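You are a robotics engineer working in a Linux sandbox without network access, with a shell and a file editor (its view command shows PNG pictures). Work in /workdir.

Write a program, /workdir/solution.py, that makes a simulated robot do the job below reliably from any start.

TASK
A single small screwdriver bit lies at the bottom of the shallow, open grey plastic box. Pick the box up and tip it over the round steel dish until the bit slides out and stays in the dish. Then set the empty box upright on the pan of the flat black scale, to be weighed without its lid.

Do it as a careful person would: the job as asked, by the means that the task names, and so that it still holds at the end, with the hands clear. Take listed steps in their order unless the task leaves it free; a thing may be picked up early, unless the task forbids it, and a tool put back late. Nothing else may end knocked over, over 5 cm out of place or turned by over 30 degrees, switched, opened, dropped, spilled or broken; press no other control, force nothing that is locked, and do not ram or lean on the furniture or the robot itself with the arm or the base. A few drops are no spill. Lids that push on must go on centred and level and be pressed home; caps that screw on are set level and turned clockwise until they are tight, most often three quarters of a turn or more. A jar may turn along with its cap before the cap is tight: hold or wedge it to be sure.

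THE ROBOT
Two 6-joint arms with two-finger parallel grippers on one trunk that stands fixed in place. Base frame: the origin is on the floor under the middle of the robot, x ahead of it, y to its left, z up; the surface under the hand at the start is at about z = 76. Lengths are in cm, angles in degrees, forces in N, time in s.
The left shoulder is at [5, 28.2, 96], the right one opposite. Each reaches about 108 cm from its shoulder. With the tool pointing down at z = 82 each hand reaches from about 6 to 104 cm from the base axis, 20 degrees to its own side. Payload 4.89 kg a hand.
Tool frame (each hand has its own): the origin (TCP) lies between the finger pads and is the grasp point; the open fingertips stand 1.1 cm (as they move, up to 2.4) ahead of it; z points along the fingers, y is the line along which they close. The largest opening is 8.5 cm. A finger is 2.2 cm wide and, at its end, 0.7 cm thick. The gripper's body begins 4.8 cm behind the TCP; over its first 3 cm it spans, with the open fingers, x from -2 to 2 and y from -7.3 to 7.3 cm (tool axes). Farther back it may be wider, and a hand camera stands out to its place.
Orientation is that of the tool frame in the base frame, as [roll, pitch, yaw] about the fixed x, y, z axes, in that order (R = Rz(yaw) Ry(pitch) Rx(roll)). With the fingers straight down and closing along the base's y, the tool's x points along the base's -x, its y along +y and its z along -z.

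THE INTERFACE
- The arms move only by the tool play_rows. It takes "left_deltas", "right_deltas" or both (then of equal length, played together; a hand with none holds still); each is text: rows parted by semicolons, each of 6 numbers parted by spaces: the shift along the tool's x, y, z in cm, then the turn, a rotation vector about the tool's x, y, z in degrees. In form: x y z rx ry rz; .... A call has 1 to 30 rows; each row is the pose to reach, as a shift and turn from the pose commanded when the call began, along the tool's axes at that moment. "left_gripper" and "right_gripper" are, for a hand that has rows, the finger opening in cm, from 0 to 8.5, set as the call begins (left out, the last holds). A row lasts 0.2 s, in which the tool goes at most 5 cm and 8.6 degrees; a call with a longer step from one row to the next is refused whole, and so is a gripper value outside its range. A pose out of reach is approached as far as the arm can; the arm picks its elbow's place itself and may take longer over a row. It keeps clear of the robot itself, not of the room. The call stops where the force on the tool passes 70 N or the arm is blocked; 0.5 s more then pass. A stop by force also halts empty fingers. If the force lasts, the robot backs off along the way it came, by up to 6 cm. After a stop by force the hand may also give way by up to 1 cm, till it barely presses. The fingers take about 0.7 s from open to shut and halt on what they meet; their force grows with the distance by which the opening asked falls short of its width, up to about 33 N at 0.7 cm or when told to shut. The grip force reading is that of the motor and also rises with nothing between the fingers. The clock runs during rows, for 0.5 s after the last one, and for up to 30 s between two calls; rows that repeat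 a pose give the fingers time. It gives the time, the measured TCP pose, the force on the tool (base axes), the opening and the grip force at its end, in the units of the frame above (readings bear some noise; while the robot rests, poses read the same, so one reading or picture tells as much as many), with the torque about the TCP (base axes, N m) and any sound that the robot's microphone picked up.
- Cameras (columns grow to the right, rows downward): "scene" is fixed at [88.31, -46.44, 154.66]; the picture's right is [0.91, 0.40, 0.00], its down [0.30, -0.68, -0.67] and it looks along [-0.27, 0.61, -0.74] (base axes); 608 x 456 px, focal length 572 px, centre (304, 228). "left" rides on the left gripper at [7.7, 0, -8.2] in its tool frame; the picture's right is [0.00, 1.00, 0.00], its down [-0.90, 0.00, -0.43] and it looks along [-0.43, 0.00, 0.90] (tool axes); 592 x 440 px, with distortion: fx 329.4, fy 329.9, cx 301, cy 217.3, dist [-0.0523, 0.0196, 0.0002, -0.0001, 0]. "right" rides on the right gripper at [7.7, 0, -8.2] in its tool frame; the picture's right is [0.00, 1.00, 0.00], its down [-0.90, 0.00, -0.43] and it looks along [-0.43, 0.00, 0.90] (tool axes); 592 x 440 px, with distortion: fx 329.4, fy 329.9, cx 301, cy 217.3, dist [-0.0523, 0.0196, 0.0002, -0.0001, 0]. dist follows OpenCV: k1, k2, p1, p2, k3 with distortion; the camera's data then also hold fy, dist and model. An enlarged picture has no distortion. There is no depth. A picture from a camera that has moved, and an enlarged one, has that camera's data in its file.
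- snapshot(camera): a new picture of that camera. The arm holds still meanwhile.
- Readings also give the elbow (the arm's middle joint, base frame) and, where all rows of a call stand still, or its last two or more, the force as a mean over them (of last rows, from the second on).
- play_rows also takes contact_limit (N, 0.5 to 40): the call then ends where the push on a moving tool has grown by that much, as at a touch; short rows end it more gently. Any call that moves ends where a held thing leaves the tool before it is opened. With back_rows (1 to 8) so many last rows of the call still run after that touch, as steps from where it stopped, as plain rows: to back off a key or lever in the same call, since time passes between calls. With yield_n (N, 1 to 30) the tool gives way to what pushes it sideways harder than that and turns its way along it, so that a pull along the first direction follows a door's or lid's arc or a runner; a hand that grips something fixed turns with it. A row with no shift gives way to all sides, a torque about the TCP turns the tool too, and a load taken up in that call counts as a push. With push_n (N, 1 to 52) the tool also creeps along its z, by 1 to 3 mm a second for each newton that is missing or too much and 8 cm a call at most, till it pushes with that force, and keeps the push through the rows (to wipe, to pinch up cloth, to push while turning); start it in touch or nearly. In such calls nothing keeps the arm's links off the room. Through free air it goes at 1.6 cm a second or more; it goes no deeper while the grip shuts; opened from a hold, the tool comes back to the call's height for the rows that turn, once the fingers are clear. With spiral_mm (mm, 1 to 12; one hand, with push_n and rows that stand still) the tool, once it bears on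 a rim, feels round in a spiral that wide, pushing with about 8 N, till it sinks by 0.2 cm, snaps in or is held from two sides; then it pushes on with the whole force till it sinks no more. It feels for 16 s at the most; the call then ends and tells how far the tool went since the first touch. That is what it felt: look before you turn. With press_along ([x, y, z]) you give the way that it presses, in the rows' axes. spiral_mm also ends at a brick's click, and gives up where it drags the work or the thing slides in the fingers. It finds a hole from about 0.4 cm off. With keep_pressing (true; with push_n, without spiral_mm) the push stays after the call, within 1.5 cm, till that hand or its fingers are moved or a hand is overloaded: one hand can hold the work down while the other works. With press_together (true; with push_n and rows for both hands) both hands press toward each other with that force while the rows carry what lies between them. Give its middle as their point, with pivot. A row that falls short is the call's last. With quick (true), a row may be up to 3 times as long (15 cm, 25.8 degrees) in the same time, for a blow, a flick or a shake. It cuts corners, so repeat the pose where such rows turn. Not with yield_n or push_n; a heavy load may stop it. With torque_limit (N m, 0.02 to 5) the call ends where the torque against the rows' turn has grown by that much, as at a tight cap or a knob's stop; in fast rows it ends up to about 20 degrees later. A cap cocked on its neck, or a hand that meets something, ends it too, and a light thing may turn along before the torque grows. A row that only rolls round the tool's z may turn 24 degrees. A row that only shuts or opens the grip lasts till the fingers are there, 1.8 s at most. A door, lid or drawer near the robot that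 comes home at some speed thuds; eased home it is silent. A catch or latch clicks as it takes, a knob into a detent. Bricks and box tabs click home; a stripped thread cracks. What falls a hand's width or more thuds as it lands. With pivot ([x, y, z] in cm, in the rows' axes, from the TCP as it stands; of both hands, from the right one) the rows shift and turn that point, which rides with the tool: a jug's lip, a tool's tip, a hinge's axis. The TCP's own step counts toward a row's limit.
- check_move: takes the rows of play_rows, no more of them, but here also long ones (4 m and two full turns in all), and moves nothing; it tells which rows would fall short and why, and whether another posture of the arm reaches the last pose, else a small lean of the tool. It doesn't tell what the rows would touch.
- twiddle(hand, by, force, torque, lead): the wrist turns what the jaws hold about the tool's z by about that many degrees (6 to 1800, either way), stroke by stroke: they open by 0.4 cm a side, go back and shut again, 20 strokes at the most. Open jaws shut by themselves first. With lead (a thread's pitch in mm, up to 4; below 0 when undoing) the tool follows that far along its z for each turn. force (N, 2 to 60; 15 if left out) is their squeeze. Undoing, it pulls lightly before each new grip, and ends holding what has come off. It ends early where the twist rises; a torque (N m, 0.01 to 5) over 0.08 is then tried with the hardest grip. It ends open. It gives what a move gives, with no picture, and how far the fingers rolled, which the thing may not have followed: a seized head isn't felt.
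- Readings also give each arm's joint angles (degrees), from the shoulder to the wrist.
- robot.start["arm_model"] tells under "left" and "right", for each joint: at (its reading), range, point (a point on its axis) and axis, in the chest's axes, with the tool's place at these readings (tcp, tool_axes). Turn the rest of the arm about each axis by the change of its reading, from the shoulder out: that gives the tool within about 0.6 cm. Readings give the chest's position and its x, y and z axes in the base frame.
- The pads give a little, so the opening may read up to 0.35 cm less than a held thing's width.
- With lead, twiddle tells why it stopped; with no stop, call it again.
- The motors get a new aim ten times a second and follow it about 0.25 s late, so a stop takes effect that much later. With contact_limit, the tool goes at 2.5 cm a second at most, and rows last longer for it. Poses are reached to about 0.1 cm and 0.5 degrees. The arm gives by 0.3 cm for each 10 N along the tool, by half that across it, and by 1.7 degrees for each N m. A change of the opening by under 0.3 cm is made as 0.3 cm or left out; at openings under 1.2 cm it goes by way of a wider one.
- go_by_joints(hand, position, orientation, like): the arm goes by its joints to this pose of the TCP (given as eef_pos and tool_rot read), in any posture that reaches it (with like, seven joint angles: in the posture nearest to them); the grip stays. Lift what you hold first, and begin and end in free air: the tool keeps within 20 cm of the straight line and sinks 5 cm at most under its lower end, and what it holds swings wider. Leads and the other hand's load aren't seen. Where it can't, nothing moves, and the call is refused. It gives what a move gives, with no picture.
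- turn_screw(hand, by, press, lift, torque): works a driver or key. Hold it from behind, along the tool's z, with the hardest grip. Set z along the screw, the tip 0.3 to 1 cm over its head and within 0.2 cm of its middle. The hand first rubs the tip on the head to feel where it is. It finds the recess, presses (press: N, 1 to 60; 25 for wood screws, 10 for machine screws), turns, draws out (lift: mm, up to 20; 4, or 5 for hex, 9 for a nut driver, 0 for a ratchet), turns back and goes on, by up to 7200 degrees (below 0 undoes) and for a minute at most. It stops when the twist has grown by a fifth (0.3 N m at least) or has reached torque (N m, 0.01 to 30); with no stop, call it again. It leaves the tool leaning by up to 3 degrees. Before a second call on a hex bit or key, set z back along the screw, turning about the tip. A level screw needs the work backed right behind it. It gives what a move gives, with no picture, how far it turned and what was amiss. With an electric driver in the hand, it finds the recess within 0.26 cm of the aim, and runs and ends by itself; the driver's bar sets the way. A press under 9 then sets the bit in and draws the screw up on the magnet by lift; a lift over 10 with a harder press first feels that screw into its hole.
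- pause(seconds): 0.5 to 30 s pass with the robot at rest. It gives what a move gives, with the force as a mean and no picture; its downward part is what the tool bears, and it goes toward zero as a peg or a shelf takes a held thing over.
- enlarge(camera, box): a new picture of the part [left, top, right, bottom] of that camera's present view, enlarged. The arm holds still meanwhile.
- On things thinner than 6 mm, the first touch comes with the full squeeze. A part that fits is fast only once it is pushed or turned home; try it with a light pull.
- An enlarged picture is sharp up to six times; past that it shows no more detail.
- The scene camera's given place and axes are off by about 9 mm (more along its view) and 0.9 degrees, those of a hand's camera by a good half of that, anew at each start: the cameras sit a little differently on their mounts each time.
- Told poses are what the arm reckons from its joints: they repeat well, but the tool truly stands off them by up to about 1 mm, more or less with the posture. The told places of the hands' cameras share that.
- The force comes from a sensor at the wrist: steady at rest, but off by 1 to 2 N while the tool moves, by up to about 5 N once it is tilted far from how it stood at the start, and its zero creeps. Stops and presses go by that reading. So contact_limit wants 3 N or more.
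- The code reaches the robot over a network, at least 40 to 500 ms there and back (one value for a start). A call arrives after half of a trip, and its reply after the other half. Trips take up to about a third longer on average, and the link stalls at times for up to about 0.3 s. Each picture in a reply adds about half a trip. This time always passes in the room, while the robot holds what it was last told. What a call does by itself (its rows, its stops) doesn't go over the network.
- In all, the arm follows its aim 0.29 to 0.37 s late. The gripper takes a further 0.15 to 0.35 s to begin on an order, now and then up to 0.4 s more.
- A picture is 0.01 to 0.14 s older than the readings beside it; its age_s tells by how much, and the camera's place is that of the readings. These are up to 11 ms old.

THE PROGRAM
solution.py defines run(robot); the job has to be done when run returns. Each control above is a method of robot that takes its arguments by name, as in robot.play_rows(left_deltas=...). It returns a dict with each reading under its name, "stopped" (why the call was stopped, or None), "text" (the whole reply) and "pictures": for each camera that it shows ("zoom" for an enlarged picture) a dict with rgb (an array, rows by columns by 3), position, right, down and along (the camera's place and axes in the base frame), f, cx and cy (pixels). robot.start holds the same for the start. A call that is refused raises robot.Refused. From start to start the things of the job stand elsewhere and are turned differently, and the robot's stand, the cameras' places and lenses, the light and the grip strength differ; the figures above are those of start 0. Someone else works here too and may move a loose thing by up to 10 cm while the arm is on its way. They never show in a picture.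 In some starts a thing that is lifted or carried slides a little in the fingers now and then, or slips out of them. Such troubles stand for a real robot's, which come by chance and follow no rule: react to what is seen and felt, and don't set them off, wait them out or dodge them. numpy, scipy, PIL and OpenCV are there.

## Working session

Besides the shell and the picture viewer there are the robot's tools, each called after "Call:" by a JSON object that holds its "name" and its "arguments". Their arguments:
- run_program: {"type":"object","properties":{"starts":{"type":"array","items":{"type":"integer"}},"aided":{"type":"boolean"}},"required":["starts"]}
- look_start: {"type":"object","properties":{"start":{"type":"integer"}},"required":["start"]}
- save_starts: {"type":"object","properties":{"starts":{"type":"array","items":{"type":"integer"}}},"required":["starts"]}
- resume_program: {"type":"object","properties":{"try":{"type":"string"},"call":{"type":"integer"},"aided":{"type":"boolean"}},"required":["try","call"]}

Start 0 reads:
clock: 0.0
left_eef_pos: [54.7, 24.82, 109.34]
left_tool_rot: [-179.9, 0.0, 179.9]
left_wrist_force: [0.0, 0.0, 0.0]
left_torque: [0.0, 0.0, 0.0]
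left_width: 8.53
left_finger_force: 0.1
left_joint angles: [4.3, 1.3, 0.0, 96.0, 97.3, 89.9, 4.3]
left_elbow: [6.91, 41.2, 138.51]
right_eef_pos: [55.57, -23.5, 110.05]
right_tool_rot: [180.0, 0.0, 180.0]
right_wrist_force: [0.0, 0.0, 0.0]
right_torque: [0.0, 0.0, 0.0]
right_width: 8.53
right_finger_force: 0.0
right_joint angles: [5.8, 3.0, 0.0, 93.2, 96.1, 90.0, 5.8]
right_elbow: [8.11, -41.11, 138.39]
chest position: [0.02, -0.0, 95.99]
chest axes: [[1.0, -0.0002, 0.0], [0.0002, 1.0, 0.0], [0.0, 0.0, 1.0]]
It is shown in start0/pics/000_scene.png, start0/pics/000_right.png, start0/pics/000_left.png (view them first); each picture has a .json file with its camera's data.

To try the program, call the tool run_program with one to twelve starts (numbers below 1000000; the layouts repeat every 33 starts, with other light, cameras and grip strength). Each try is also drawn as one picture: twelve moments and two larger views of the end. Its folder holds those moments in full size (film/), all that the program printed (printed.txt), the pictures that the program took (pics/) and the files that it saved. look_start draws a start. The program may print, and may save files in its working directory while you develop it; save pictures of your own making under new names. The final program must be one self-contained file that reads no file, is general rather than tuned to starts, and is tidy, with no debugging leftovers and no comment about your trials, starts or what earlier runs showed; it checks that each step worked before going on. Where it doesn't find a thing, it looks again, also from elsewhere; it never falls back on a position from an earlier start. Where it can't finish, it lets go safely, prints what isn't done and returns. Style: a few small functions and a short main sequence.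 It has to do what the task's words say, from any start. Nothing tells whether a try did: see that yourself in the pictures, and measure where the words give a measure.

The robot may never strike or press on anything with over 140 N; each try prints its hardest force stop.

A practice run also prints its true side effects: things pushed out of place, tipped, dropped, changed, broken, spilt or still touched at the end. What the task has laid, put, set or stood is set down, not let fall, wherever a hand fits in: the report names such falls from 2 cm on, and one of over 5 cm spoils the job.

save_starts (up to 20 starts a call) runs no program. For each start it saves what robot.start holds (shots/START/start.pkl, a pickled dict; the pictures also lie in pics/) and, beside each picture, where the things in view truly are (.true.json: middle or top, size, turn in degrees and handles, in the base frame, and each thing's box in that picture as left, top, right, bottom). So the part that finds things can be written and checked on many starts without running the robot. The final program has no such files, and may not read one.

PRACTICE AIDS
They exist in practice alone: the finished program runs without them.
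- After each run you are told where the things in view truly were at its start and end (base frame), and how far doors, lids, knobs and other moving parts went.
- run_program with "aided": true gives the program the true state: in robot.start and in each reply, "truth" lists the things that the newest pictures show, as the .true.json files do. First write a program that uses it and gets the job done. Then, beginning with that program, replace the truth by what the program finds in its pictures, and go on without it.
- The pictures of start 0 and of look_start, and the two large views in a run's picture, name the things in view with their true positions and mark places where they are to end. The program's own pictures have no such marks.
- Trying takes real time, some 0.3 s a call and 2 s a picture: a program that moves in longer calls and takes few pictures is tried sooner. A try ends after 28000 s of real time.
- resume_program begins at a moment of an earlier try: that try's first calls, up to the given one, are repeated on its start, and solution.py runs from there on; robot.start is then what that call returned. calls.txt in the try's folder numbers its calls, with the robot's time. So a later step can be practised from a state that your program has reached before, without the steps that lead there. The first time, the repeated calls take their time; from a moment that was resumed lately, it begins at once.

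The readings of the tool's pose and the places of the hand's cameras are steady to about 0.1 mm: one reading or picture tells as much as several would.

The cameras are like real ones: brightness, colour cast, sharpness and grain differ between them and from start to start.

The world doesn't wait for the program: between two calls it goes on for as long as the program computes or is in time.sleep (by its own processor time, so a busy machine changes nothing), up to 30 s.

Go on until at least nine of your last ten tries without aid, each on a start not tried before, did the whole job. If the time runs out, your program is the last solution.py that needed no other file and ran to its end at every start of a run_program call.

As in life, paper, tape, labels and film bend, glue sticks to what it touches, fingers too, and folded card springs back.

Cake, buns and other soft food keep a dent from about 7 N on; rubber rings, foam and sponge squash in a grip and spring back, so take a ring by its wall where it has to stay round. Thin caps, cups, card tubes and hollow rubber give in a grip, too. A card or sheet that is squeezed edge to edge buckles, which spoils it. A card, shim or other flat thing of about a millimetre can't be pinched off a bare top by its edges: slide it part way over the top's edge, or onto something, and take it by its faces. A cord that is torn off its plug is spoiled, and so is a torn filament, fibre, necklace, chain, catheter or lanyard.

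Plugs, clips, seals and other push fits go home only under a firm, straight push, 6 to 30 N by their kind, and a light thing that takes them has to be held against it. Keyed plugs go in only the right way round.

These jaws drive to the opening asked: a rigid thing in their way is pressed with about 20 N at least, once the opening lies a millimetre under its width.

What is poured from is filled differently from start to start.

```bash
cd /workdir; ls -laR . | head -50; for f in start0/pics/*.json; do echo $f; cat $f; echo; done; nproc; python3 -c "import cv2, scipy, numpy; print(cv2.__version__, scipy.__version__, numpy.__version__)"; pip list 2>/dev/null
```

```text
.:
total 16
drwxr-xr-x  4 agent agent 4096 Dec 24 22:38 .
drwxr-xr-x 22 root  root  4096 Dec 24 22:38 ..
drwxr-xr-x  2 agent agent 4096 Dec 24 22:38 pics
drwxr-xr-x  3 agent agent 4096 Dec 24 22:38 start0

./pics:
total 8
drwxr-xr-x 2 agent agent 4096 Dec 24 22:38 .
drwxr-xr-x 4 agent agent 4096 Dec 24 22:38 ..

./start0:
total 12
drwxr-xr-x 3 agent agent 4096 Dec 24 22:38 .
drwxr-xr-x 4 agent agent 4096 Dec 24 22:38 ..
drwxr-xr-x 2 agent agent 4096 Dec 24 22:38 pics

./start0/pics:
total 1124
drwxr-xr-x 2 agent agent   4096 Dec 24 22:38 .
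drwxr-xr-x 3 agent agent   4096 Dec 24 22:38 ..
-rw-r--r-- 1 agent agent    272 Jan  1  1970 000_left.json
-rw-r--r-- 1 agent agent 385106 Jan  1  1970 000_left.png
-rw-r--r-- 1 agent agent    272 Jan  1  1970 000_right.json
-rw-r--r-- 1 agent agent 300916 Jan  1  1970 000_right.png
-rw-r--r-- 1 agent agent    196 Jan  1  1970 000_scene.json
-rw-r--r-- 1 agent agent 434675 Jan  1  1970 000_scene.png
start0/pics/000_left.json
{"position": [47.08, 24.8, 117.53], "right": [0.0003, 1.0, -0.0017], "down": [0.9028, 0.0005, 0.4302], "along": [0.4302, -0.0016, -0.9028], "f": 329.4, "cx": 301.0, "cy": 217.3, "fy": 329.9, "dist": [-0.0523, 0.0196, 0.0002, -0.0001, 0], "model": "radial", "age_s": 0.045}
start0/pics/000_right.json
{"position": [47.92, -23.44, 118.1], "right": [-0.0003, 1.0, -0.0007], "down": [0.903, 0.0005, 0.4297], "along": [0.4297, -0.0005, -0.903], "f": 329.4, "cx": 301.0, "cy": 217.3, "fy": 329.9, "dist": [-0.0523, 0.0196, 0.0002, -0.0001, 0], "model": "radial", "age_s": 0.017}
start0/pics/000_scene.json
{"position": [88.31, -46.44, 154.66], "right": [0.9146, 0.4043, 0.0], "down": [0.2995, -0.6775, -0.6717], "along": [-0.2716, 0.6144, -0.7408], "f": 572.3, "cx": 304.0, "cy": 228.0, "age_s": 0.032}
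2
4.12.0 1.16.1 2.3.5
```

View /workdir/start0/pics/000_scene.png

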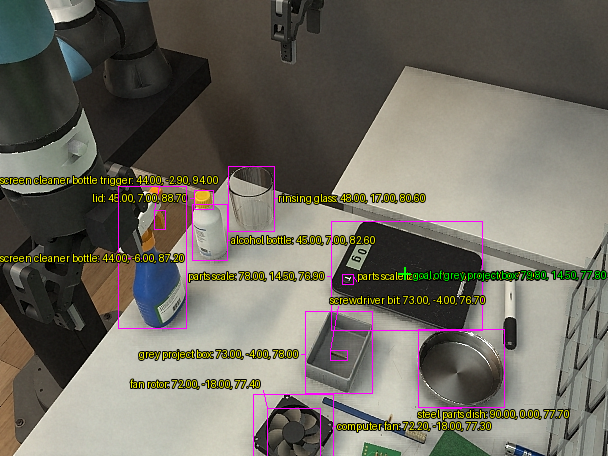

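View /workdir/start0/pics/000_right.png

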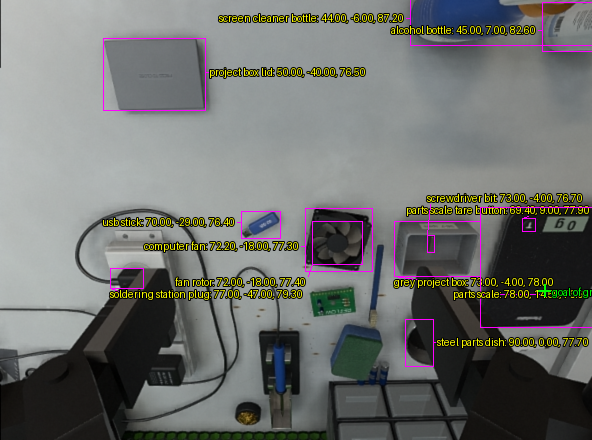

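View /workdir/start0/pics/000_left.png

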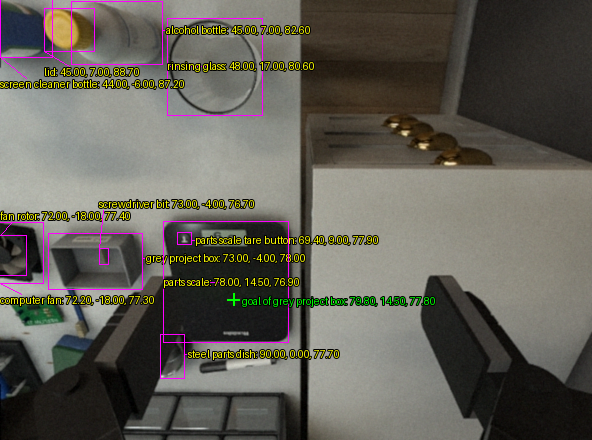

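Call:
{"name": "save_starts", "arguments": {"starts": [0,1,2,3,4,5,6,7,8,9,10,11,12,13,14,15,16,17,18,19]}}

```text
shots/0: start.pkl, pics/000_scene.true.json, pics/000_right.true.json, pics/000_left.true.json
shots/1: start.pkl, pics/000_scene.true.json, pics/000_right.true.json, pics/000_left.true.json
shots/2: start.pkl, pics/000_scene.true.json, pics/000_right.true.json, pics/000_left.true.json
shots/3: start.pkl, pics/000_scene.true.json, pics/000_right.true.json, pics/000_left.true.json
shots/4: start.pkl, pics/000_scene.true.json, pics/000_right.true.json, pics/000_left.true.json
shots/5: start.pkl, pics/000_scene.true.json, pics/000_right.true.json, pics/000_left.true.json
shots/6: start.pkl, pics/000_scene.true.json, pics/000_right.true.json, pics/000_left.true.json
shots/7: start.pkl, pics/000_scene.true.json, pics/000_right.true.json, pics/000_left.true.json
shots/8: start.pkl, pics/000_scene.true.json, pics/000_right.true.json, pics/000_left.true.json
shots/9: start.pkl, pics/000_scene.true.json, pics/000_right.true.json, pics/000_left.true.json
shots/10: start.pkl, pics/000_scene.true.json, pics/000_right.true.json, pics/000_left.true.json
shots/11: start.pkl, pics/000_scene.true.json, pics/000_right.true.json, pics/000_left.true.json
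shots/12: start.pkl, pics/000_scene.true.json, pics/000_right.true.json, pics/000_left.true.json
shots/13: start.pkl, pics/000_scene.true.json, pics/000_right.true.json, pics/000_left.true.json
shots/14: start.pkl, pics/000_scene.true.json, pics/000_right.true.json, pics/000_left.true.json
shots/15: start.pkl, pics/000_scene.true.json, pics/000_right.true.json, pics/000_left.true.json
shots/16: start.pkl, pics/000_scene.true.json, pics/000_right.true.json, pics/000_left.true.json
shots/17: start.pkl, pics/000_scene.true.json, pics/000_right.true.json, pics/000_left.true.json
shots/18: start.pkl, pics/000_scene.true.json, pics/000_right.true.json, pics/000_left.true.json
shots/19: start.pkl, pics/000_scene.true.json, pics/000_right.true.json, pics/000_left.true.json
```

Call:
{"name": "save_starts", "arguments": {"starts": [20,21,22,23,24,25,26,27,28,29,30,31,32,33,34,35,36,37,38,39]}}

```text
shots/20: start.pkl, pics/000_scene.true.json, pics/000_right.true.json, pics/000_left.true.json
shots/21: start.pkl, pics/000_scene.true.json, pics/000_right.true.json, pics/000_left.true.json
shots/22: start.pkl, pics/000_scene.true.json, pics/000_right.true.json, pics/000_left.true.json
shots/23: start.pkl, pics/000_scene.true.json, pics/000_right.true.json, pics/000_left.true.json
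shots/24: start.pkl, pics/000_scene.true.json, pics/000_right.true.json, pics/000_left.true.json
shots/25: start.pkl, pics/000_scene.true.json, pics/000_right.true.json, pics/000_left.true.json
shots/26: start.pkl, pics/000_scene.true.json, pics/000_right.true.json, pics/000_left.true.json
shots/27: start.pkl, pics/000_scene.true.json, pics/000_right.true.json, pics/000_left.true.json
shots/28: start.pkl, pics/000_scene.true.json, pics/000_right.true.json, pics/000_left.true.json
shots/29: start.pkl, pics/000_scene.true.json, pics/000_right.true.json, pics/000_left.true.json
shots/30: start.pkl, pics/000_scene.true.json, pics/000_right.true.json, pics/000_left.true.json
shots/31: start.pkl, pics/000_scene.true.json, pics/000_right.true.json, pics/000_left.true.json
shots/32: start.pkl, pics/000_scene.true.json, pics/000_right.true.json, pics/000_left.true.json
shots/33: start.pkl, pics/000_scene.true.json, pics/000_right.true.json, pics/000_left.true.json
shots/34: start.pkl, pics/000_scene.true.json, pics/000_right.true.json, pics/000_left.true.json
shots/35: start.pkl, pics/000_scene.true.json, pics/000_right.true.json, pics/000_left.true.json
shots/36: start.pkl, pics/000_scene.true.json, pics/000_right.true.json, pics/000_left.true.json
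shots/37: start.pkl, pics/000_scene.true.json, pics/000_right.true.json, pics/000_left.true.json
shots/38: start.pkl, pics/000_scene.true.json, pics/000_right.true.json, pics/000_left.true.json
shots/39: start.pkl, pics/000_scene.true.json, pics/000_right.true.json, pics/000_left.true.json
```

```bash
cd /workdir; ls -R shots/0; cat shots/0/pics/000_scene.true.json; echo; python3 -c "
import pickle
d=pickle.load(open('shots/0/start.pkl','rb'))
for k,v in d.items():
    if k=='pictures':
        for c,p in v.items(): print(c,{a:(b if a!='rgb' else b.shape) for a,b in p.items()})
    else: print(k,repr(v))
"
```

```text
shots/0:
pics
start.pkl

shots/0/pics:
000_left.json
000_left.png
000_left.true.json
000_right.json
000_right.png
000_right.true.json
000_scene.json
000_scene.png
000_scene.true.json
{"time_s": 0.0, "things": [{"name": "grey project box", "centre": [73.0, -4.0, 78.0], "size": [10.0, 7.0, 4.0], "yaw": -90.0, "tilt": 0, "foot_top_z": [76.0, 80.0], "box": [305, 311, 372, 393]}, {"name": "steel parts dish", "centre": [90.0, 0.0, 77.7], "size": [12.0, 11.7, 3.4], "yaw": -90.0, "tilt": 0, "foot_top_z": [76.0, 79.4], "box": [418, 329, 504, 407]}, {"name": "parts scale pan", "top": [79.8, 14.5, 77.8], "size": [14.6, 14.0], "yaw": -90.0}, {"name": "screen cleaner bottle trigger", "centre": [44.0, -2.9, 94.0], "handles": [[44.0, -2.3, 93.5]], "moves": "turns", "axis": [-1.0, 0.0, 0.0], "pivot": [44.0, -3.4, 96.3], "now": -0.0, "shut_open": [0.0, 20.0], "box": [154, 210, 165, 229]}, {"name": "lid", "centre": [45.0, 7.0, 88.7], "size": [2.8, 2.8, 1.8], "yaw": -90.0, "tilt": 0, "foot_top_z": [87.8, 89.6], "box": [194, 190, 213, 209]}, {"name": "rinsing glass", "centre": [48.0, 17.0, 80.6], "size": [8.0, 7.8, 9.2], "yaw": -90.0, "tilt": 0, "foot_top_z": [76.0, 85.2], "box":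 [228, 166, 274, 231]}, {"name": "screen cleaner bottle", "centre": [44.0, -6.0, 87.2], "size": [9.9, 5.2, 22.5], "yaw": -90.0, "tilt": 0, "foot_top_z": [76.0, 98.5], "box": [118, 186, 186, 328]}, {"name": "alcohol bottle", "centre": [45.0, 7.0, 82.6], "size": [4.8, 4.8, 13.3], "yaw": -90.0, "tilt": 0, "foot_top_z": [76.0, 89.3], "box": [192, 204, 227, 260]}, {"name": "usb stick", "centre": [70.0, -29.0, 76.4], "size": [5.8, 1.8, 0.9], "yaw": -60.0, "tilt": 0, "foot_top_z": [76.0, 76.9]}, {"name": "fan rotor", "centre": [72.0, -18.0, 77.4], "moves": "turns", "axis": [0.0, 0.0, 1.0], "pivot": [72.0, -18.0, 76.0], "now": -0.0, "shut_open": [0.0, 360.0], "box": [267, 408, 320, 456]}, {"name": "computer fan", "centre": [72.2, -18.0, 77.3], "size": [8.0, 8.4, 2.5], "yaw": -100.0, "tilt": 0, "foot_top_z": [76.0, 78.5], "box": [253, 394, 333, 456]}, {"name": "project box lid", "centre": [50.0, -40.0, 76.5], "size": [10.6, 7.6, 1.0], "yaw": -90.0, "tilt": 0, "foot_top_z": [76.0, 77.0]}, {"name": "parts scale tare button", "centre": [69.4, 9.0, 77.9], "handles": [[69.4, 9.0, 78.1]], "moves": "slides", "axis": [0.0, 0.0, -1.0], "now": -0.0, "shut_open": [0.0, 0.2], "box": [342, 274, 353, 284]}, {"name": "parts scale", "centre": [78.0, 14.5, 76.9], "size": [17.0, 22.0, 1.8], "yaw": -90.0, "tilt": 0, "foot_top_z": [76.0, 77.8], "box": [331, 221, 482, 330]}, {"name": "screwdriver bit", "centre": [73.0, -4.0, 76.7], "size": [0.7, 0.6, 2.5], "yaw": -90.0, "tilt": 90, "foot_top_z": [76.4, 77.0], "box": [330, 350, 347, 360]}, {"name": "soldering station plug", "centre": [77.0, -47.0, 79.3], "size": [3.6, 4.0, 4.3], "yaw": 0.0, "tilt": 0, "foot_top_z": [77.1, 81.4]}]}
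stopped None
text 'clock: 0.0\nleft_eef_pos: [54.7, 24.82, 109.34]\nleft_tool_rot: [-179.9, 0.0, 179.9]\nleft_wrist_force: [0.0, 0.0, 0.0]\nleft_torque: [0.0, 0.0, 0.0]\nleft_width: 8.53\nleft_finger_force: 0.1\nleft_joint angles: [4.3, 1.3, 0.0, 96.0, 97.3, 89.9, 4.3]\nleft_elbow: [6.91, 41.2, 138.51]\nright_eef_pos: [55.57, -23.5, 110.05]\nright_tool_rot: [180.0, 0.0, 180.0]\nright_wrist_force: [0.0, 0.0, 0.0]\nright_torque: [0.0, 0.0, 0.0]\nright_width: 8.53\nright_finger_force: 0.0\nright_joint angles: [5.8, 3.0, 0.0, 93.2, 96.1, 90.0, 5.8]\nright_elbow: [8.11, -41.11, 138.39]\nchest position: [0.02, -0.0, 95.99]\nchest axes: [[1.0, -0.0002, 0.0], [0.0002, 1.0, 0.0], [0.0, 0.0, 1.0]]'
clock 0.0
left_eef_pos [54.7, 24.82, 109.34]
left_tool_rot [-179.9, 0.0, 179.9]
left_wrist_force [0.0, 0.0, 0.0]
left_torque [0.0, 0.0, 0.0]
left_width 8.53
left_finger_force 0.1
left_joint angles [4.3, 1.3, 0.0, 96.0, 97.3, 89.9, 4.3]
left_elbow [6.91, 41.2, 138.51]
right_eef_pos [55.57, -23.5, 110.05]
right_tool_rot [180.0, 0.0, 180.0]
right_wrist_force [0.0, 0.0, 0.0]
right_torque [0.0, 0.0, 0.0]
right_width 8.53
right_finger_force 0.0
right_joint angles [5.8, 3.0, 0.0, 93.2, 96.1, 90.0, 5.8]
right_elbow [8.11, -41.11, 138.39]
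chest position [0.02, -0.0, 95.99]
chest axes [[1.0, -0.0002, 0.0], [0.0002, 1.0, 0.0], [0.0, 0.0, 1.0]]
scene {'position': array([ 88.31, -46.44, 154.66]), 'right': array([0.9146, 0.4043, 0.    ]), 'down': array([ 0.2995, -0.6775, -0.6717]), 'along': array([-0.2716,  0.6144, -0.7408]), 'f': 572.3, 'cx': 304.0, 'cy': 228.0, 'age_s': 0.032, 'rgb': (456, 608, 3)}
right {'position': array([ 47.92, -23.44, 118.1 ]), 'right': array([-3.e-04,  1.e+00, -7.e-04]), 'down': array([9.030e-01, 5.000e-04, 4.297e-01]), 'along': array([ 4.297e-01, -5.000e-04, -9.030e-01]), 'f': 329.4, 'cx': 301.0, 'cy': 217.3, 'fy': 329.9, 'dist': array([-0.0523,  0.0196,  0.0002, -0.0001,  0.    ]), 'model': 'radial', 'age_s': 0.017, 'rgb': (440, 592, 3)}
left {'position': array([ 47.08,  24.8 , 117.53]), 'right': array([ 3.0e-04,  1.0e+00, -1.7e-03]), 'down': array([9.028e-01, 5.000e-04, 4.302e-01]), 'along': array([ 0.4302, -0.0016, -0.9028]), 'f': 329.4, 'cx': 301.0, 'cy': 217.3, 'fy': 329.9, 'dist': array([-0.0523,  0.0196,  0.0002, -0.0001,  0.    ]), 'model': 'radial', 'age_s': 0.045, 'rgb': (440, 592, 3)}
arm_model {'left': {'at': [4.35, 1.3, 0.0, 95.96, 97.28, 89.95, 4.29], 'range': [[-170.0, 170.0], [-95.0, 112.0], [0.0, 0.0], [2.0, 164.0], [-66.0, 273.0], [-170.0, 170.0], [-175.0, 175.0]], 'point': [[6.0, 42.0, 0.0], [4.95, 28.24, 0.0], [4.95, 28.24, 0.0], [6.91, 41.23, 42.49], [45.68, 38.28, 37.53], [44.72, 25.62, 37.53], [54.7, 24.85, 27.54]], 'axis': [[0.0, 0.0, -1.0], [0.0758, 0.9971, 0.0], [0.0, 0.0, 0.0], [0.0758, 0.9971, 0.0], [-0.0758, -0.9971, 0.0], [0.9971, -0.0758, 0.0003], [-0.0002, 0.001, 1.0]], 'slides': [False, False, False, False, False, False, False], 'tcp': [54.7, 24.84, 13.33], 'tool_axes': [[-1.0, 0.001, -0.0002], [0.001, 1.0, -0.001], [0.0002, -0.001, -1.0]]}, 'right': {'at':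 [5.81, 2.96, 0.0, 93.17, 96.12, 90.01, 5.84], 'range': [[-170.0, 170.0], [-95.0, 112.0], [0.0, 0.0], [2.0, 164.0], [-66.0, 273.0], [-170.0, 170.0], [-175.0, 175.0]], 'point': [[6.0, -42.0, 0.0], [4.6, -28.27, 0.0], [4.6, -28.27, 0.0], [8.11, -41.08, 42.44], [46.89, -37.14, 38.26], [45.6, -24.5, 38.26], [55.55, -23.49, 28.25]], 'axis': [[0.0, 0.0, 1.0], [-0.1012, 0.9949, 0.0], [0.0, 0.0, 0.0], [-0.1012, 0.9949, 0.0], [0.1012, -0.9949, 0.0], [-0.9949, -0.1012, 0.0002], [-0.0002, -0.0002, -1.0]], 'slides': [False, False, False, False, False, False, False], 'tcp': [55.55, -23.5, 14.05], 'tool_axes': [[-1.0, 0.0005, 0.0002], [0.0005, 1.0, -0.0002], [-0.0002, -0.0002, -1.0]]}}
```

```bash
cd /workdir; cat > tab.py <<'E'
import json,pickle,glob
for s in range(40):
    T={}
    for c in ['scene','left','right']:
        for t in json.load(open(f'shots/{s}/pics/000_{c}.true.json'))['things']:
            T.setdefault(t['name'],t)
    d=pickle.load(open(f'shots/{s}/start.pkl','rb'))
    b=T['grey project box'];di=T['steel parts dish'];sc=T['parts scale'];p=T['parts scale pan'];bit=T.get('screwdriver bit')
    print(s,'box',b['centre'],b['size'],b['yaw'],'dish',di['centre'],di['size'],'scale',sc['centre'],sc['size'],sc['yaw'],'pan',p['top'],p['size'],'bit',bit and (bit['centre'],bit['yaw'],bit['size']))
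    print('    L',d['left_eef_pos'],d['left_tool_rot'],'R',d['right_eef_pos'],d['right_tool_rot'],'cam',d['pictures']['scene']['position'], d['chest position'])
E
python3 tab.py
python3 - <<'E'
import cv2,numpy as np
for k in range(0,36,9):
    ims=[cv2.imread(f'/workdir/shots/{s}/pics/000_scene.png') for s in range(k,k+9)]
    for s,i in zip(range(k,k+9),ims): cv2.putText(i,str(s),(10,30),0,1,(0,255,255),2)
    cv2.imwrite(f'/workdir/pics/m{k}.jpg',np.vstack([np.hstack(ims[r*3:r*3+3]) for r in range(3)]))
E
```

```text
0 box [73.0, -4.0, 78.0] [10.0, 7.0, 4.0] -90.0 dish [90.0, 0.0, 77.7] [12.0, 11.7, 3.4] scale [78.0, 14.5, 76.9] [17.0, 22.0, 1.8] -90.0 pan [79.8, 14.5, 77.8] [14.6, 14.0] bit ([73.0, -4.0, 76.7], -90.0, [0.7, 0.6, 2.5])
    L [54.7, 24.82, 109.34] [-179.9, 0.0, 179.9] R [55.57, -23.5, 110.05] [180.0, 0.0, 180.0] cam [ 88.31 -46.44 154.66] [0.02, -0.0, 95.99]Traceback (most recent call last):
  File "/workdir/tab.py", line 8, in <module>
    b=T['grey project box'];di=T['steel parts dish'];sc=T['parts scale'];p=T['parts scale pan'];bit=T.get('screwdriver bit')
                                                        ~^^^^^^^^^^^^^^^
KeyError: 'parts scale'
```

```bash
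cd /workdir; cat > tab.py <<'E'
import json,pickle,glob
for s in range(40):
    T={}
    for c in ['scene','left','right']:
        for t in json.load(open(f'shots/{s}/pics/000_{c}.true.json'))['things']:
            T.setdefault(t['name'],t)
    d=pickle.load(open(f'shots/{s}/start.pkl','rb'))
    print(s,'L',d['left_eef_pos'],d['left_tool_rot'],'R',d['right_eef_pos'],d['right_tool_rot'],'cam',d['pictures']['scene']['position'], d['chest position'])
    for n,t in T.items():
        if any(k in n for k in ['box','dish','scale','bit']) and 'button' not in n: print('     ',n,t.get('centre',t.get('top')),t.get('size'),t.get('yaw'))
E
python3 tab.py | head -150
```

```text
0 L [54.7, 24.82, 109.34] [-179.9, 0.0, 179.9] R [55.57, -23.5, 110.05] [180.0, 0.0, 180.0] cam [ 88.31 -46.44 154.66] [0.02, -0.0, 95.99]
      grey project box [73.0, -4.0, 78.0] [10.0, 7.0, 4.0] -90.0
      steel parts dish [90.0, 0.0, 77.7] [12.0, 11.7, 3.4] -90.0
      parts scale pan [79.8, 14.5, 77.8] [14.6, 14.0] -90.0
      project box lid [50.0, -40.0, 76.5] [10.6, 7.6, 1.0] -90.0
      parts scale [78.0, 14.5, 76.9] [17.0, 22.0, 1.8] -90.0
      screwdriver bit [73.0, -4.0, 76.7] [0.7, 0.6, 2.5] -90.0
1 L [50.69, 23.76, 107.65] [-180.0, -0.1, 179.9] R [58.2, -24.43, 114.48] [-180.0, 0.0, -180.0] cam [ 94.55 -66.22 138.94] [0.0, -0.0, 96.0]
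      grey project box [78.0, -4.0, 78.0] [10.0, 7.0, 4.0] -90.0
      steel parts dish [95.0, 0.0, 77.7] [12.0, 11.7, 3.4] -90.0
      parts scale pan [84.8, 14.5, 77.8] [14.6, 14.0] -90.0
      project box lid [55.0, -40.0, 76.5] [10.6, 7.6, 1.0] -90.0
2 L [53.14, 17.72, 115.47] [179.9, 0.0, -180.0] R [55.17, -29.98, 114.94] [180.0, 0.0, 179.9] cam [ 87.71 -57.56 160.53] [-0.01, 0.01, 96.01]
      grey project box [78.0, -14.0, 78.0] [10.0, 7.0, 4.0] -90.0
      steel parts dish [95.0, -10.0, 77.7] [12.0, 11.7, 3.4] -90.0
      parts scale pan [84.8, 4.5, 77.8] [14.6, 14.0] -90.0
      project box lid [55.0, -50.0, 76.5] [10.6, 7.6, 1.0] -90.0
3 L [53.95, 15.32, 116.7] [-179.9, -0.1, 179.8] R [57.47, -36.75, 113.95] [-179.9, 0.0, -179.8] cam [ 85.32  36.38 161.92] [0.01, -0.02, 96.0]
      grey project box [73.0, -14.0, 78.0] [10.0, 7.0, 4.0] -90.0
      steel parts dish [90.0, -10.0, 77.7] [12.0, 11.7, 3.4] -90.0
      parts scale pan [79.8, 4.5, 77.8] [14.6, 14.0] -90.0
      project box lid [50.0, -50.0, 76.5] [10.6, 7.6, 1.0] -90.0
4 L [50.49, 24.38, 109.48] [180.0, 0.0, 180.0] R [49.85, -25.62, 110.66] [179.9, 0.0, 180.0] cam [ 89.53 -49.3  164.65] [-0.01, -0.01, 96.02]
      grey project box [83.0, -9.0, 78.0] [10.0, 7.0, 4.0] -90.0
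      steel parts dish [100.0, -5.0, 77.7] [12.0, 11.7, 3.4] -90.0
      parts scale pan [89.8, 9.5, 77.8] [14.6, 14.0] -90.0
      project box lid [60.0, -45.0, 76.5] [10.6, 7.6, 1.0] -90.0
5 L [55.01, 32.38, 111.76] [-180.0, 0.0, -180.0] R [53.98, -15.13, 113.03] [-179.8, 0.0, -179.9] cam [116.87  55.2  154.47] [-0.01, -0.0, 96.01]
      grey project box [83.0, -4.0, 78.0] [10.0, 7.0, 4.0] -90.0
      steel parts dish [100.0, 0.0, 77.7] [12.0, 11.7, 3.4] -90.0
      parts scale pan [89.8, 14.5, 77.8] [14.6, 14.0] -90.0
      project box lid [60.0, -40.0, 76.5] [10.6, 7.6, 1.0] -90.0
6 L [52.99, 18.16, 110.82] [-180.0, 0.0, 179.9] R [50.48, -24.29, 109.78] [-180.0, 0.0, -180.0] cam [ 68.88  48.14 154.25] [-0.0, 0.0, 95.99]
      grey project box [73.0, -9.0, 78.0] [10.0, 7.0, 4.0] -90.0
      steel parts dish [90.0, -5.0, 77.7] [12.0, 11.7, 3.4] -90.0
      parts scale pan [79.8, 9.5, 77.8] [14.6, 14.0] -90.0
      project box lid [50.0, -45.0, 76.5] [10.6, 7.6, 1.0] -90.0
      screwdriver bit [73.0, -9.0, 76.7] [0.7, 0.6, 2.5] -90.0
      parts scale [78.0, 9.5, 76.9] [17.0, 22.0, 1.8] -90.0
7 L [63.42, 20.64, 110.0] [-180.0, 0.0, 180.0] R [51.78, -21.46, 112.78] [179.9, 0.1, -180.0] cam [ 74.3  -53.45 156.87] [-0.02, 0.0, 96.02]
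      grey project box [78.0, -9.0, 78.0] [10.0, 7.0, 4.0] -90.0
      steel parts dish [95.0, -5.0, 77.7] [12.0, 11.7, 3.4] -90.0
      parts scale pan [84.8, 9.5, 77.8] [14.6, 14.0] -90.0
      parts scale [83.0, 9.5, 76.9] [17.0, 22.0, 1.8] -90.0
      project box lid [55.0, -45.0, 76.5] [10.6, 7.6, 1.0] -90.0
8 L [61.77, 22.02, 109.68] [-179.8, 0.0, 180.0] R [57.92, -23.11, 110.72] [180.0, 0.0, -180.0] cam [ 83.9   47.54 156.31] [-0.01, -0.01, 96.01]
      grey project box [78.0, -4.0, 78.0] [10.0, 7.0, 4.0] -90.0
      steel parts dish [95.0, 0.0, 77.7] [12.0, 11.7, 3.4] -90.0
      parts scale pan [84.8, 14.5, 77.8] [14.6, 14.0] -90.0
      project box lid [55.0, -40.0, 76.5] [10.6, 7.6, 1.0] -90.0
      parts scale [83.0, 14.5, 76.9] [17.0, 22.0, 1.8] -90.0
      screwdriver bit [78.0, -4.0, 76.7] [0.7, 0.6, 2.5] -90.0
9 L [53.52, 16.74, 110.97] [-180.0, 0.1, 180.0] R [51.29, -22.6, 111.03] [179.9, 0.1, -180.0] cam [101.07 -63.39 140.4 ] [-0.01, 0.01, 96.02]
      grey project box [78.0, -14.0, 78.0] [10.0, 7.0, 4.0] -90.0
      steel parts dish [95.0, -10.0, 77.7] [12.0, 11.7, 3.4] -90.0
      parts scale pan [84.8, 4.5, 77.8] [14.6, 14.0] -90.0
      project box lid [55.0, -50.0, 76.5] [10.6, 7.6, 1.0] -90.0
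      screwdriver bit [78.0, -14.0, 76.7] [0.7, 0.6, 2.5] -90.0
10 L [51.66, 21.77, 114.35] [-180.0, 0.0, 180.0] R [57.03, -23.51, 108.05] [180.0, 0.0, 180.0] cam [ 85.49  50.22 155.7 ] [-0.01, -0.02, 95.99]
      grey project box [73.0, -14.0, 78.0] [10.0, 7.0, 4.0] -90.0
      steel parts dish [90.0, -10.0, 77.7] [12.0, 11.7, 3.4] -90.0
      parts scale pan [79.8, 4.5, 77.8] [14.6, 14.0] -90.0
      screwdriver bit [73.0, -14.0, 76.7] [0.7, 0.6, 2.5] -90.0
      project box lid [50.0, -50.0, 76.5] [10.6, 7.6, 1.0] -90.0
11 L [56.15, 23.91, 111.16] [180.0, -0.1, 180.0] R [59.46, -21.87, 108.16] [-180.0, 0.0, -180.0] cam [116.92  34.28 161.32] [0.01, -0.0, 96.02]
      grey project box [83.0, -9.0, 78.0] [10.0, 7.0, 4.0] -90.0
      steel parts dish [100.0, -5.0, 77.7] [12.0, 11.7, 3.4] -90.0
      parts scale pan [89.8, 9.5, 77.8] [14.6, 14.0] -90.0
      project box lid [60.0, -45.0, 76.5] [10.6, 7.6, 1.0] -90.0
      screwdriver bit [83.0, -9.0, 76.7] [0.7, 0.6, 2.5] -90.0
12 L [52.16, 20.53, 109.49] [-180.0, 0.0, 180.0] R [53.66, -16.35, 108.23] [-180.0, 0.0, 180.0] cam [ 91.82 -62.83 138.12] [-0.0, 0.01, 96.0]
      grey project box [83.0, -4.0, 78.0] [10.0, 7.0, 4.0] -90.0
      steel parts dish [100.0, 0.0, 77.7] [12.0, 11.7, 3.4] -90.0
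      parts scale pan [89.8, 14.5, 77.8] [14.6, 14.0] -90.0
      project box lid [60.0, -40.0, 76.5] [10.6, 7.6, 1.0] -90.0
      screwdriver bit [83.0, -4.0, 76.7] [0.7, 0.6, 2.5] -90.0
13 L [51.78, 21.48, 111.66] [180.0, 0.0, -180.0] R [53.33, -28.55, 114.7] [180.0, 0.0, 180.0] cam [103.8  -62.25 140.34] [0.02, -0.0, 95.99]
      grey project box [73.0, -9.0, 78.0] [10.0, 7.0, 4.0] -90.0
      steel parts dish [90.0, -5.0, 77.7] [12.0, 11.7, 3.4] -90.0
      parts scale pan [79.8, 9.5, 77.8] [14.6, 14.0] -90.0
      project box lid [50.0, -45.0, 76.5] [10.6, 7.6, 1.0] -90.0
      parts scale [78.0, 9.5, 76.9] [17.0, 22.0, 1.8] -90.0
14 L [53.51, 16.74, 106.69] [-179.9, 0.0, -180.0] R [54.85, -27.29, 113.6] [-180.0, 0.0, -180.0] cam [ 72.8  -66.19 147.5 ] [-0.02, -0.01, 96.0]
      grey project box [78.0, -9.0, 78.0] [10.0, 7.0, 4.0] -90.0
      steel parts dish [95.0, -5.0, 77.7] [12.0, 11.7, 3.4] -90.0
      parts scale pan [84.8, 9.5, 77.8] [14.6, 14.0] -90.0
      project box lid [55.0, -45.0, 76.5] [10.6, 7.6, 1.0] -90.0
      parts scale [83.0, 9.5, 76.9] [17.0, 22.0, 1.8] -90.0
15 L [59.16, 24.74, 108.93] [-180.0, 0.0, 180.0] R [52.09, -20.64, 110.64] [-180.0, 0.0, 179.9] cam [ 80.41 -49.78 157.96] [0.01, 0.01, 95.98]
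      grey project box [78.0, -14.0, 78.0] [10.0, 7.0, 4.0] -90.0
      steel parts dish [95.0, -10.0, 77.7] [12.0, 11.7, 3.4] -90.0
      parts scale pan [84.8, 4.5, 77.8] [14.6, 14.0] -90.0
      screwdriver bit [78.0, -14.0, 76.7] [0.7, 0.6, 2.5] -90.0
      parts scale [83.0, 4.5, 76.9] [17.0, 22.0, 1.8] -90.0
16 L [60.19, 19.95, 107.4] [180.0, 0.0, -180.0] R [50.32, -24.69, 116.26] [180.0, 0.0, 180.0] cam [ 92.58 -54.71 154.57] [0.01, 0.01, 96.01]
      grey project box [73.0, -14.0, 78.0] [10.0, 7.0, 4.0] -90.0
      steel parts dish [90.0, -10.0, 77.7] [12.0, 11.7, 3.4] -90.0
      parts scale pan [79.8, 4.5, 77.8] [14.6, 14.0] -90.0
      parts scale [78.0, 4.5, 76.9] [17.0, 22.0, 1.8] -90.0
17 L [56.86, 28.9, 111.91] [-180.0, 0.1, 179.9] R [61.94, -32.73, 110.07] [180.0, 0.0, 179.9] cam [ 93.63 -75.2  140.25] [0.0, 0.02, 96.0]
      grey project box [83.0, -9.0, 78.0] [10.0, 7.0, 4.0] -90.0
      steel parts dish [100.0, -5.0, 77.7] [12.0, 11.7, 3.4] -90.0
      parts scale pan [89.8, 9.5, 77.8] [14.6, 14.0] -90.0
      project box lid [60.0, -45.0, 76.5] [10.6, 7.6, 1.0] -90.0
18 L [53.52, 25.77, 115.18] [-180.0, 0.0, 180.0] R [58.17, -19.09, 109.09] [-180.0, 0.0, 180.0] cam [ 95.58 -50.14 158.39] [-0.01, 0.01, 95.98]
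      grey project box [83.0, -4.0, 78.0] [10.0, 7.0, 4.0] -90.0
      steel parts dish [100.0, 0.0, 77.7] [12.0, 11.7, 3.4] -90.0
      parts scale pan [89.8, 14.5, 77.8] [14.6, 14.0] -90.0
      project box lid [60.0, -40.0, 76.5] [10.6, 7.6, 1.0] -90.0
      screwdriver bit [83.0, -4.0, 76.7] [0.7, 0.6, 2.5] -90.0
19 L [50.78, 23.78, 116.46] [180.0, 0.0, -180.0] R [59.43, -28.07, 108.62] [180.0, 0.0, 180.0] cam [ 88.29 -58.5  155.18] [0.0, -0.01, 95.98]
      grey project box [73.0, -9.0, 78.0] [10.0, 7.0, 4.0] -90.0
      steel parts dish [90.0, -5.0, 77.7] [12.0, 11.7, 3.4] -90.0
      parts scale pan [79.8, 9.5, 77.8] [14.6, 14.0] -90.0
      project box lid [50.0, -45.0, 76.5] [10.6, 7.6, 1.0] -90.0
      screwdriver bit [73.0, -9.0, 76.7] [0.7, 0.6, 2.5] -90.0
20 L [55.78, 25.43, 107.77] [-179.9, 0.1, 179.9] R [51.52, -22.14, 114.6] [-180.0, 0.0, 179.9] cam [100.1  -92.2  163.26] [0.01, -0.03, 96.0]
      grey project box [78.0, -9.0, 78.0] [10.0, 7.0, 4.0] -90.0
      steel parts dish [95.0, -5.0, 77.7] [12.0, 11.7, 3.4] -90.0
      parts scale pan [84.8, 9.5, 77.8] [14.6, 14.0] -90.0
      parts scale [83.0, 9.5, 76.9] [17.0, 22.0, 1.8] -90.0
      project box lid [55.0, -45.0, 76.5] [10.6, 7.6, 1.0] -90.0
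21 L [53.13, 18.01, 116.64] [180.0, 0.0, -180.0] R [57.14, -27.88, 106.74] [-180.0, 0.0, -180.0] cam [109.3  -62.73 145.87] [-0.0, 0.01, 95.99]
      grey project box [78.0, -14.0, 78.0] [10.0, 7.0, 4.0] -90.0
      steel parts dish [95.0, -10.0, 77.7] [12.0, 11.7, 3.4] -90.0
      parts scale pan [84.8, 4.5, 77.8] [14.6, 14.0] -90.0
      project box lid [55.0, -50.0, 76.5] [10.6, 7.6, 1.0] -90.0
      screwdriver bit [78.0, -14.0, 76.7] [0.7, 0.6, 2.5] -90.0
22 L [58.06, 16.02, 106.8] [180.0, 0.0, 180.0] R [48.12, -28.66, 111.15] [180.0, 0.0, -180.0] cam [ 96.51  37.19 159.11] [-0.01, 0.0, 95.98]
      grey project box [73.0, -14.0, 78.0] [10.0, 7.0, 4.0] -90.0
      steel parts dish [90.0, -10.0, 77.7] [12.0, 11.7, 3.4] -90.0
      parts scale pan [79.8, 4.5, 77.8] [14.6, 14.0] -90.0
      parts scale [78.0, 4.5, 76.9] [17.0, 22.0, 1.8] -90.0
      project box lid [50.0, -50.0, 76.5] [10.6, 7.6, 1.0] -90.0
      screwdriver bit [73.0, -14.0, 76.7] [0.7, 0.6, 2.5] -90.0
23 L [50.31, 24.65, 112.16] [-180.0, 0.0, -180.0] R [60.66, -28.72, 109.16] [180.0, 0.0, 180.0] cam [ 80.5  -61.05 158.79] [0.0, -0.0, 96.01]
      grey project box [83.0, -9.0, 78.0] [10.0, 7.0, 4.0] -90.0
      steel parts dish [100.0, -5.0, 77.7] [12.0, 11.7, 3.4] -90.0
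      parts scale pan [89.8, 9.5, 77.8] [14.6, 14.0] -90.0
      project box lid [60.0, -45.0, 76.5] [10.6, 7.6, 1.0] -90.0
      screwdriver bit [83.0, -9.0, 76.7] [0.7, 0.6, 2.5] -90.0
24 L [52.33, 30.49, 110.93] [180.0, 0.0, -180.0] R [52.1, -20.39, 112.97] [180.0, 0.0, 179.8] cam [ 88.68 -94.02 162.52] [0.0, 0.0, 95.99]
      grey project box [83.0, -4.0, 78.0] [10.0, 7.0, 4.0] -90.0
      steel parts dish [100.0, 0.0, 77.7] [12.0, 11.7, 3.4] -90.0
      parts scale pan [89.8, 14.5, 77.8] [14.6, 14.0] -90.0
      project box lid [60.0, -40.0, 76.5] [10.6, 7.6, 1.0] -90.0
25 L [53.37, 17.34, 110.08] [179.8, -0.2, -180.0] R [53.04, -18.08, 116.8] [-180.0, 0.0, 180.0] cam [ 79.07  43.57 159.42] [0.01, 0.0, 96.02]
      grey project box [73.0, -9.0, 78.0] [10.0, 7.0, 4.0] -90.0
      steel parts dish [90.0, -5.0, 77.7] [12.0, 11.7, 3.4] -90.0
      parts scale pan [79.8, 9.5, 77.8] [14.6, 14.0] -90.0Exception ignored on flushing sys.stdout:
BrokenPipeError: [Errno 32] Broken pipe
```

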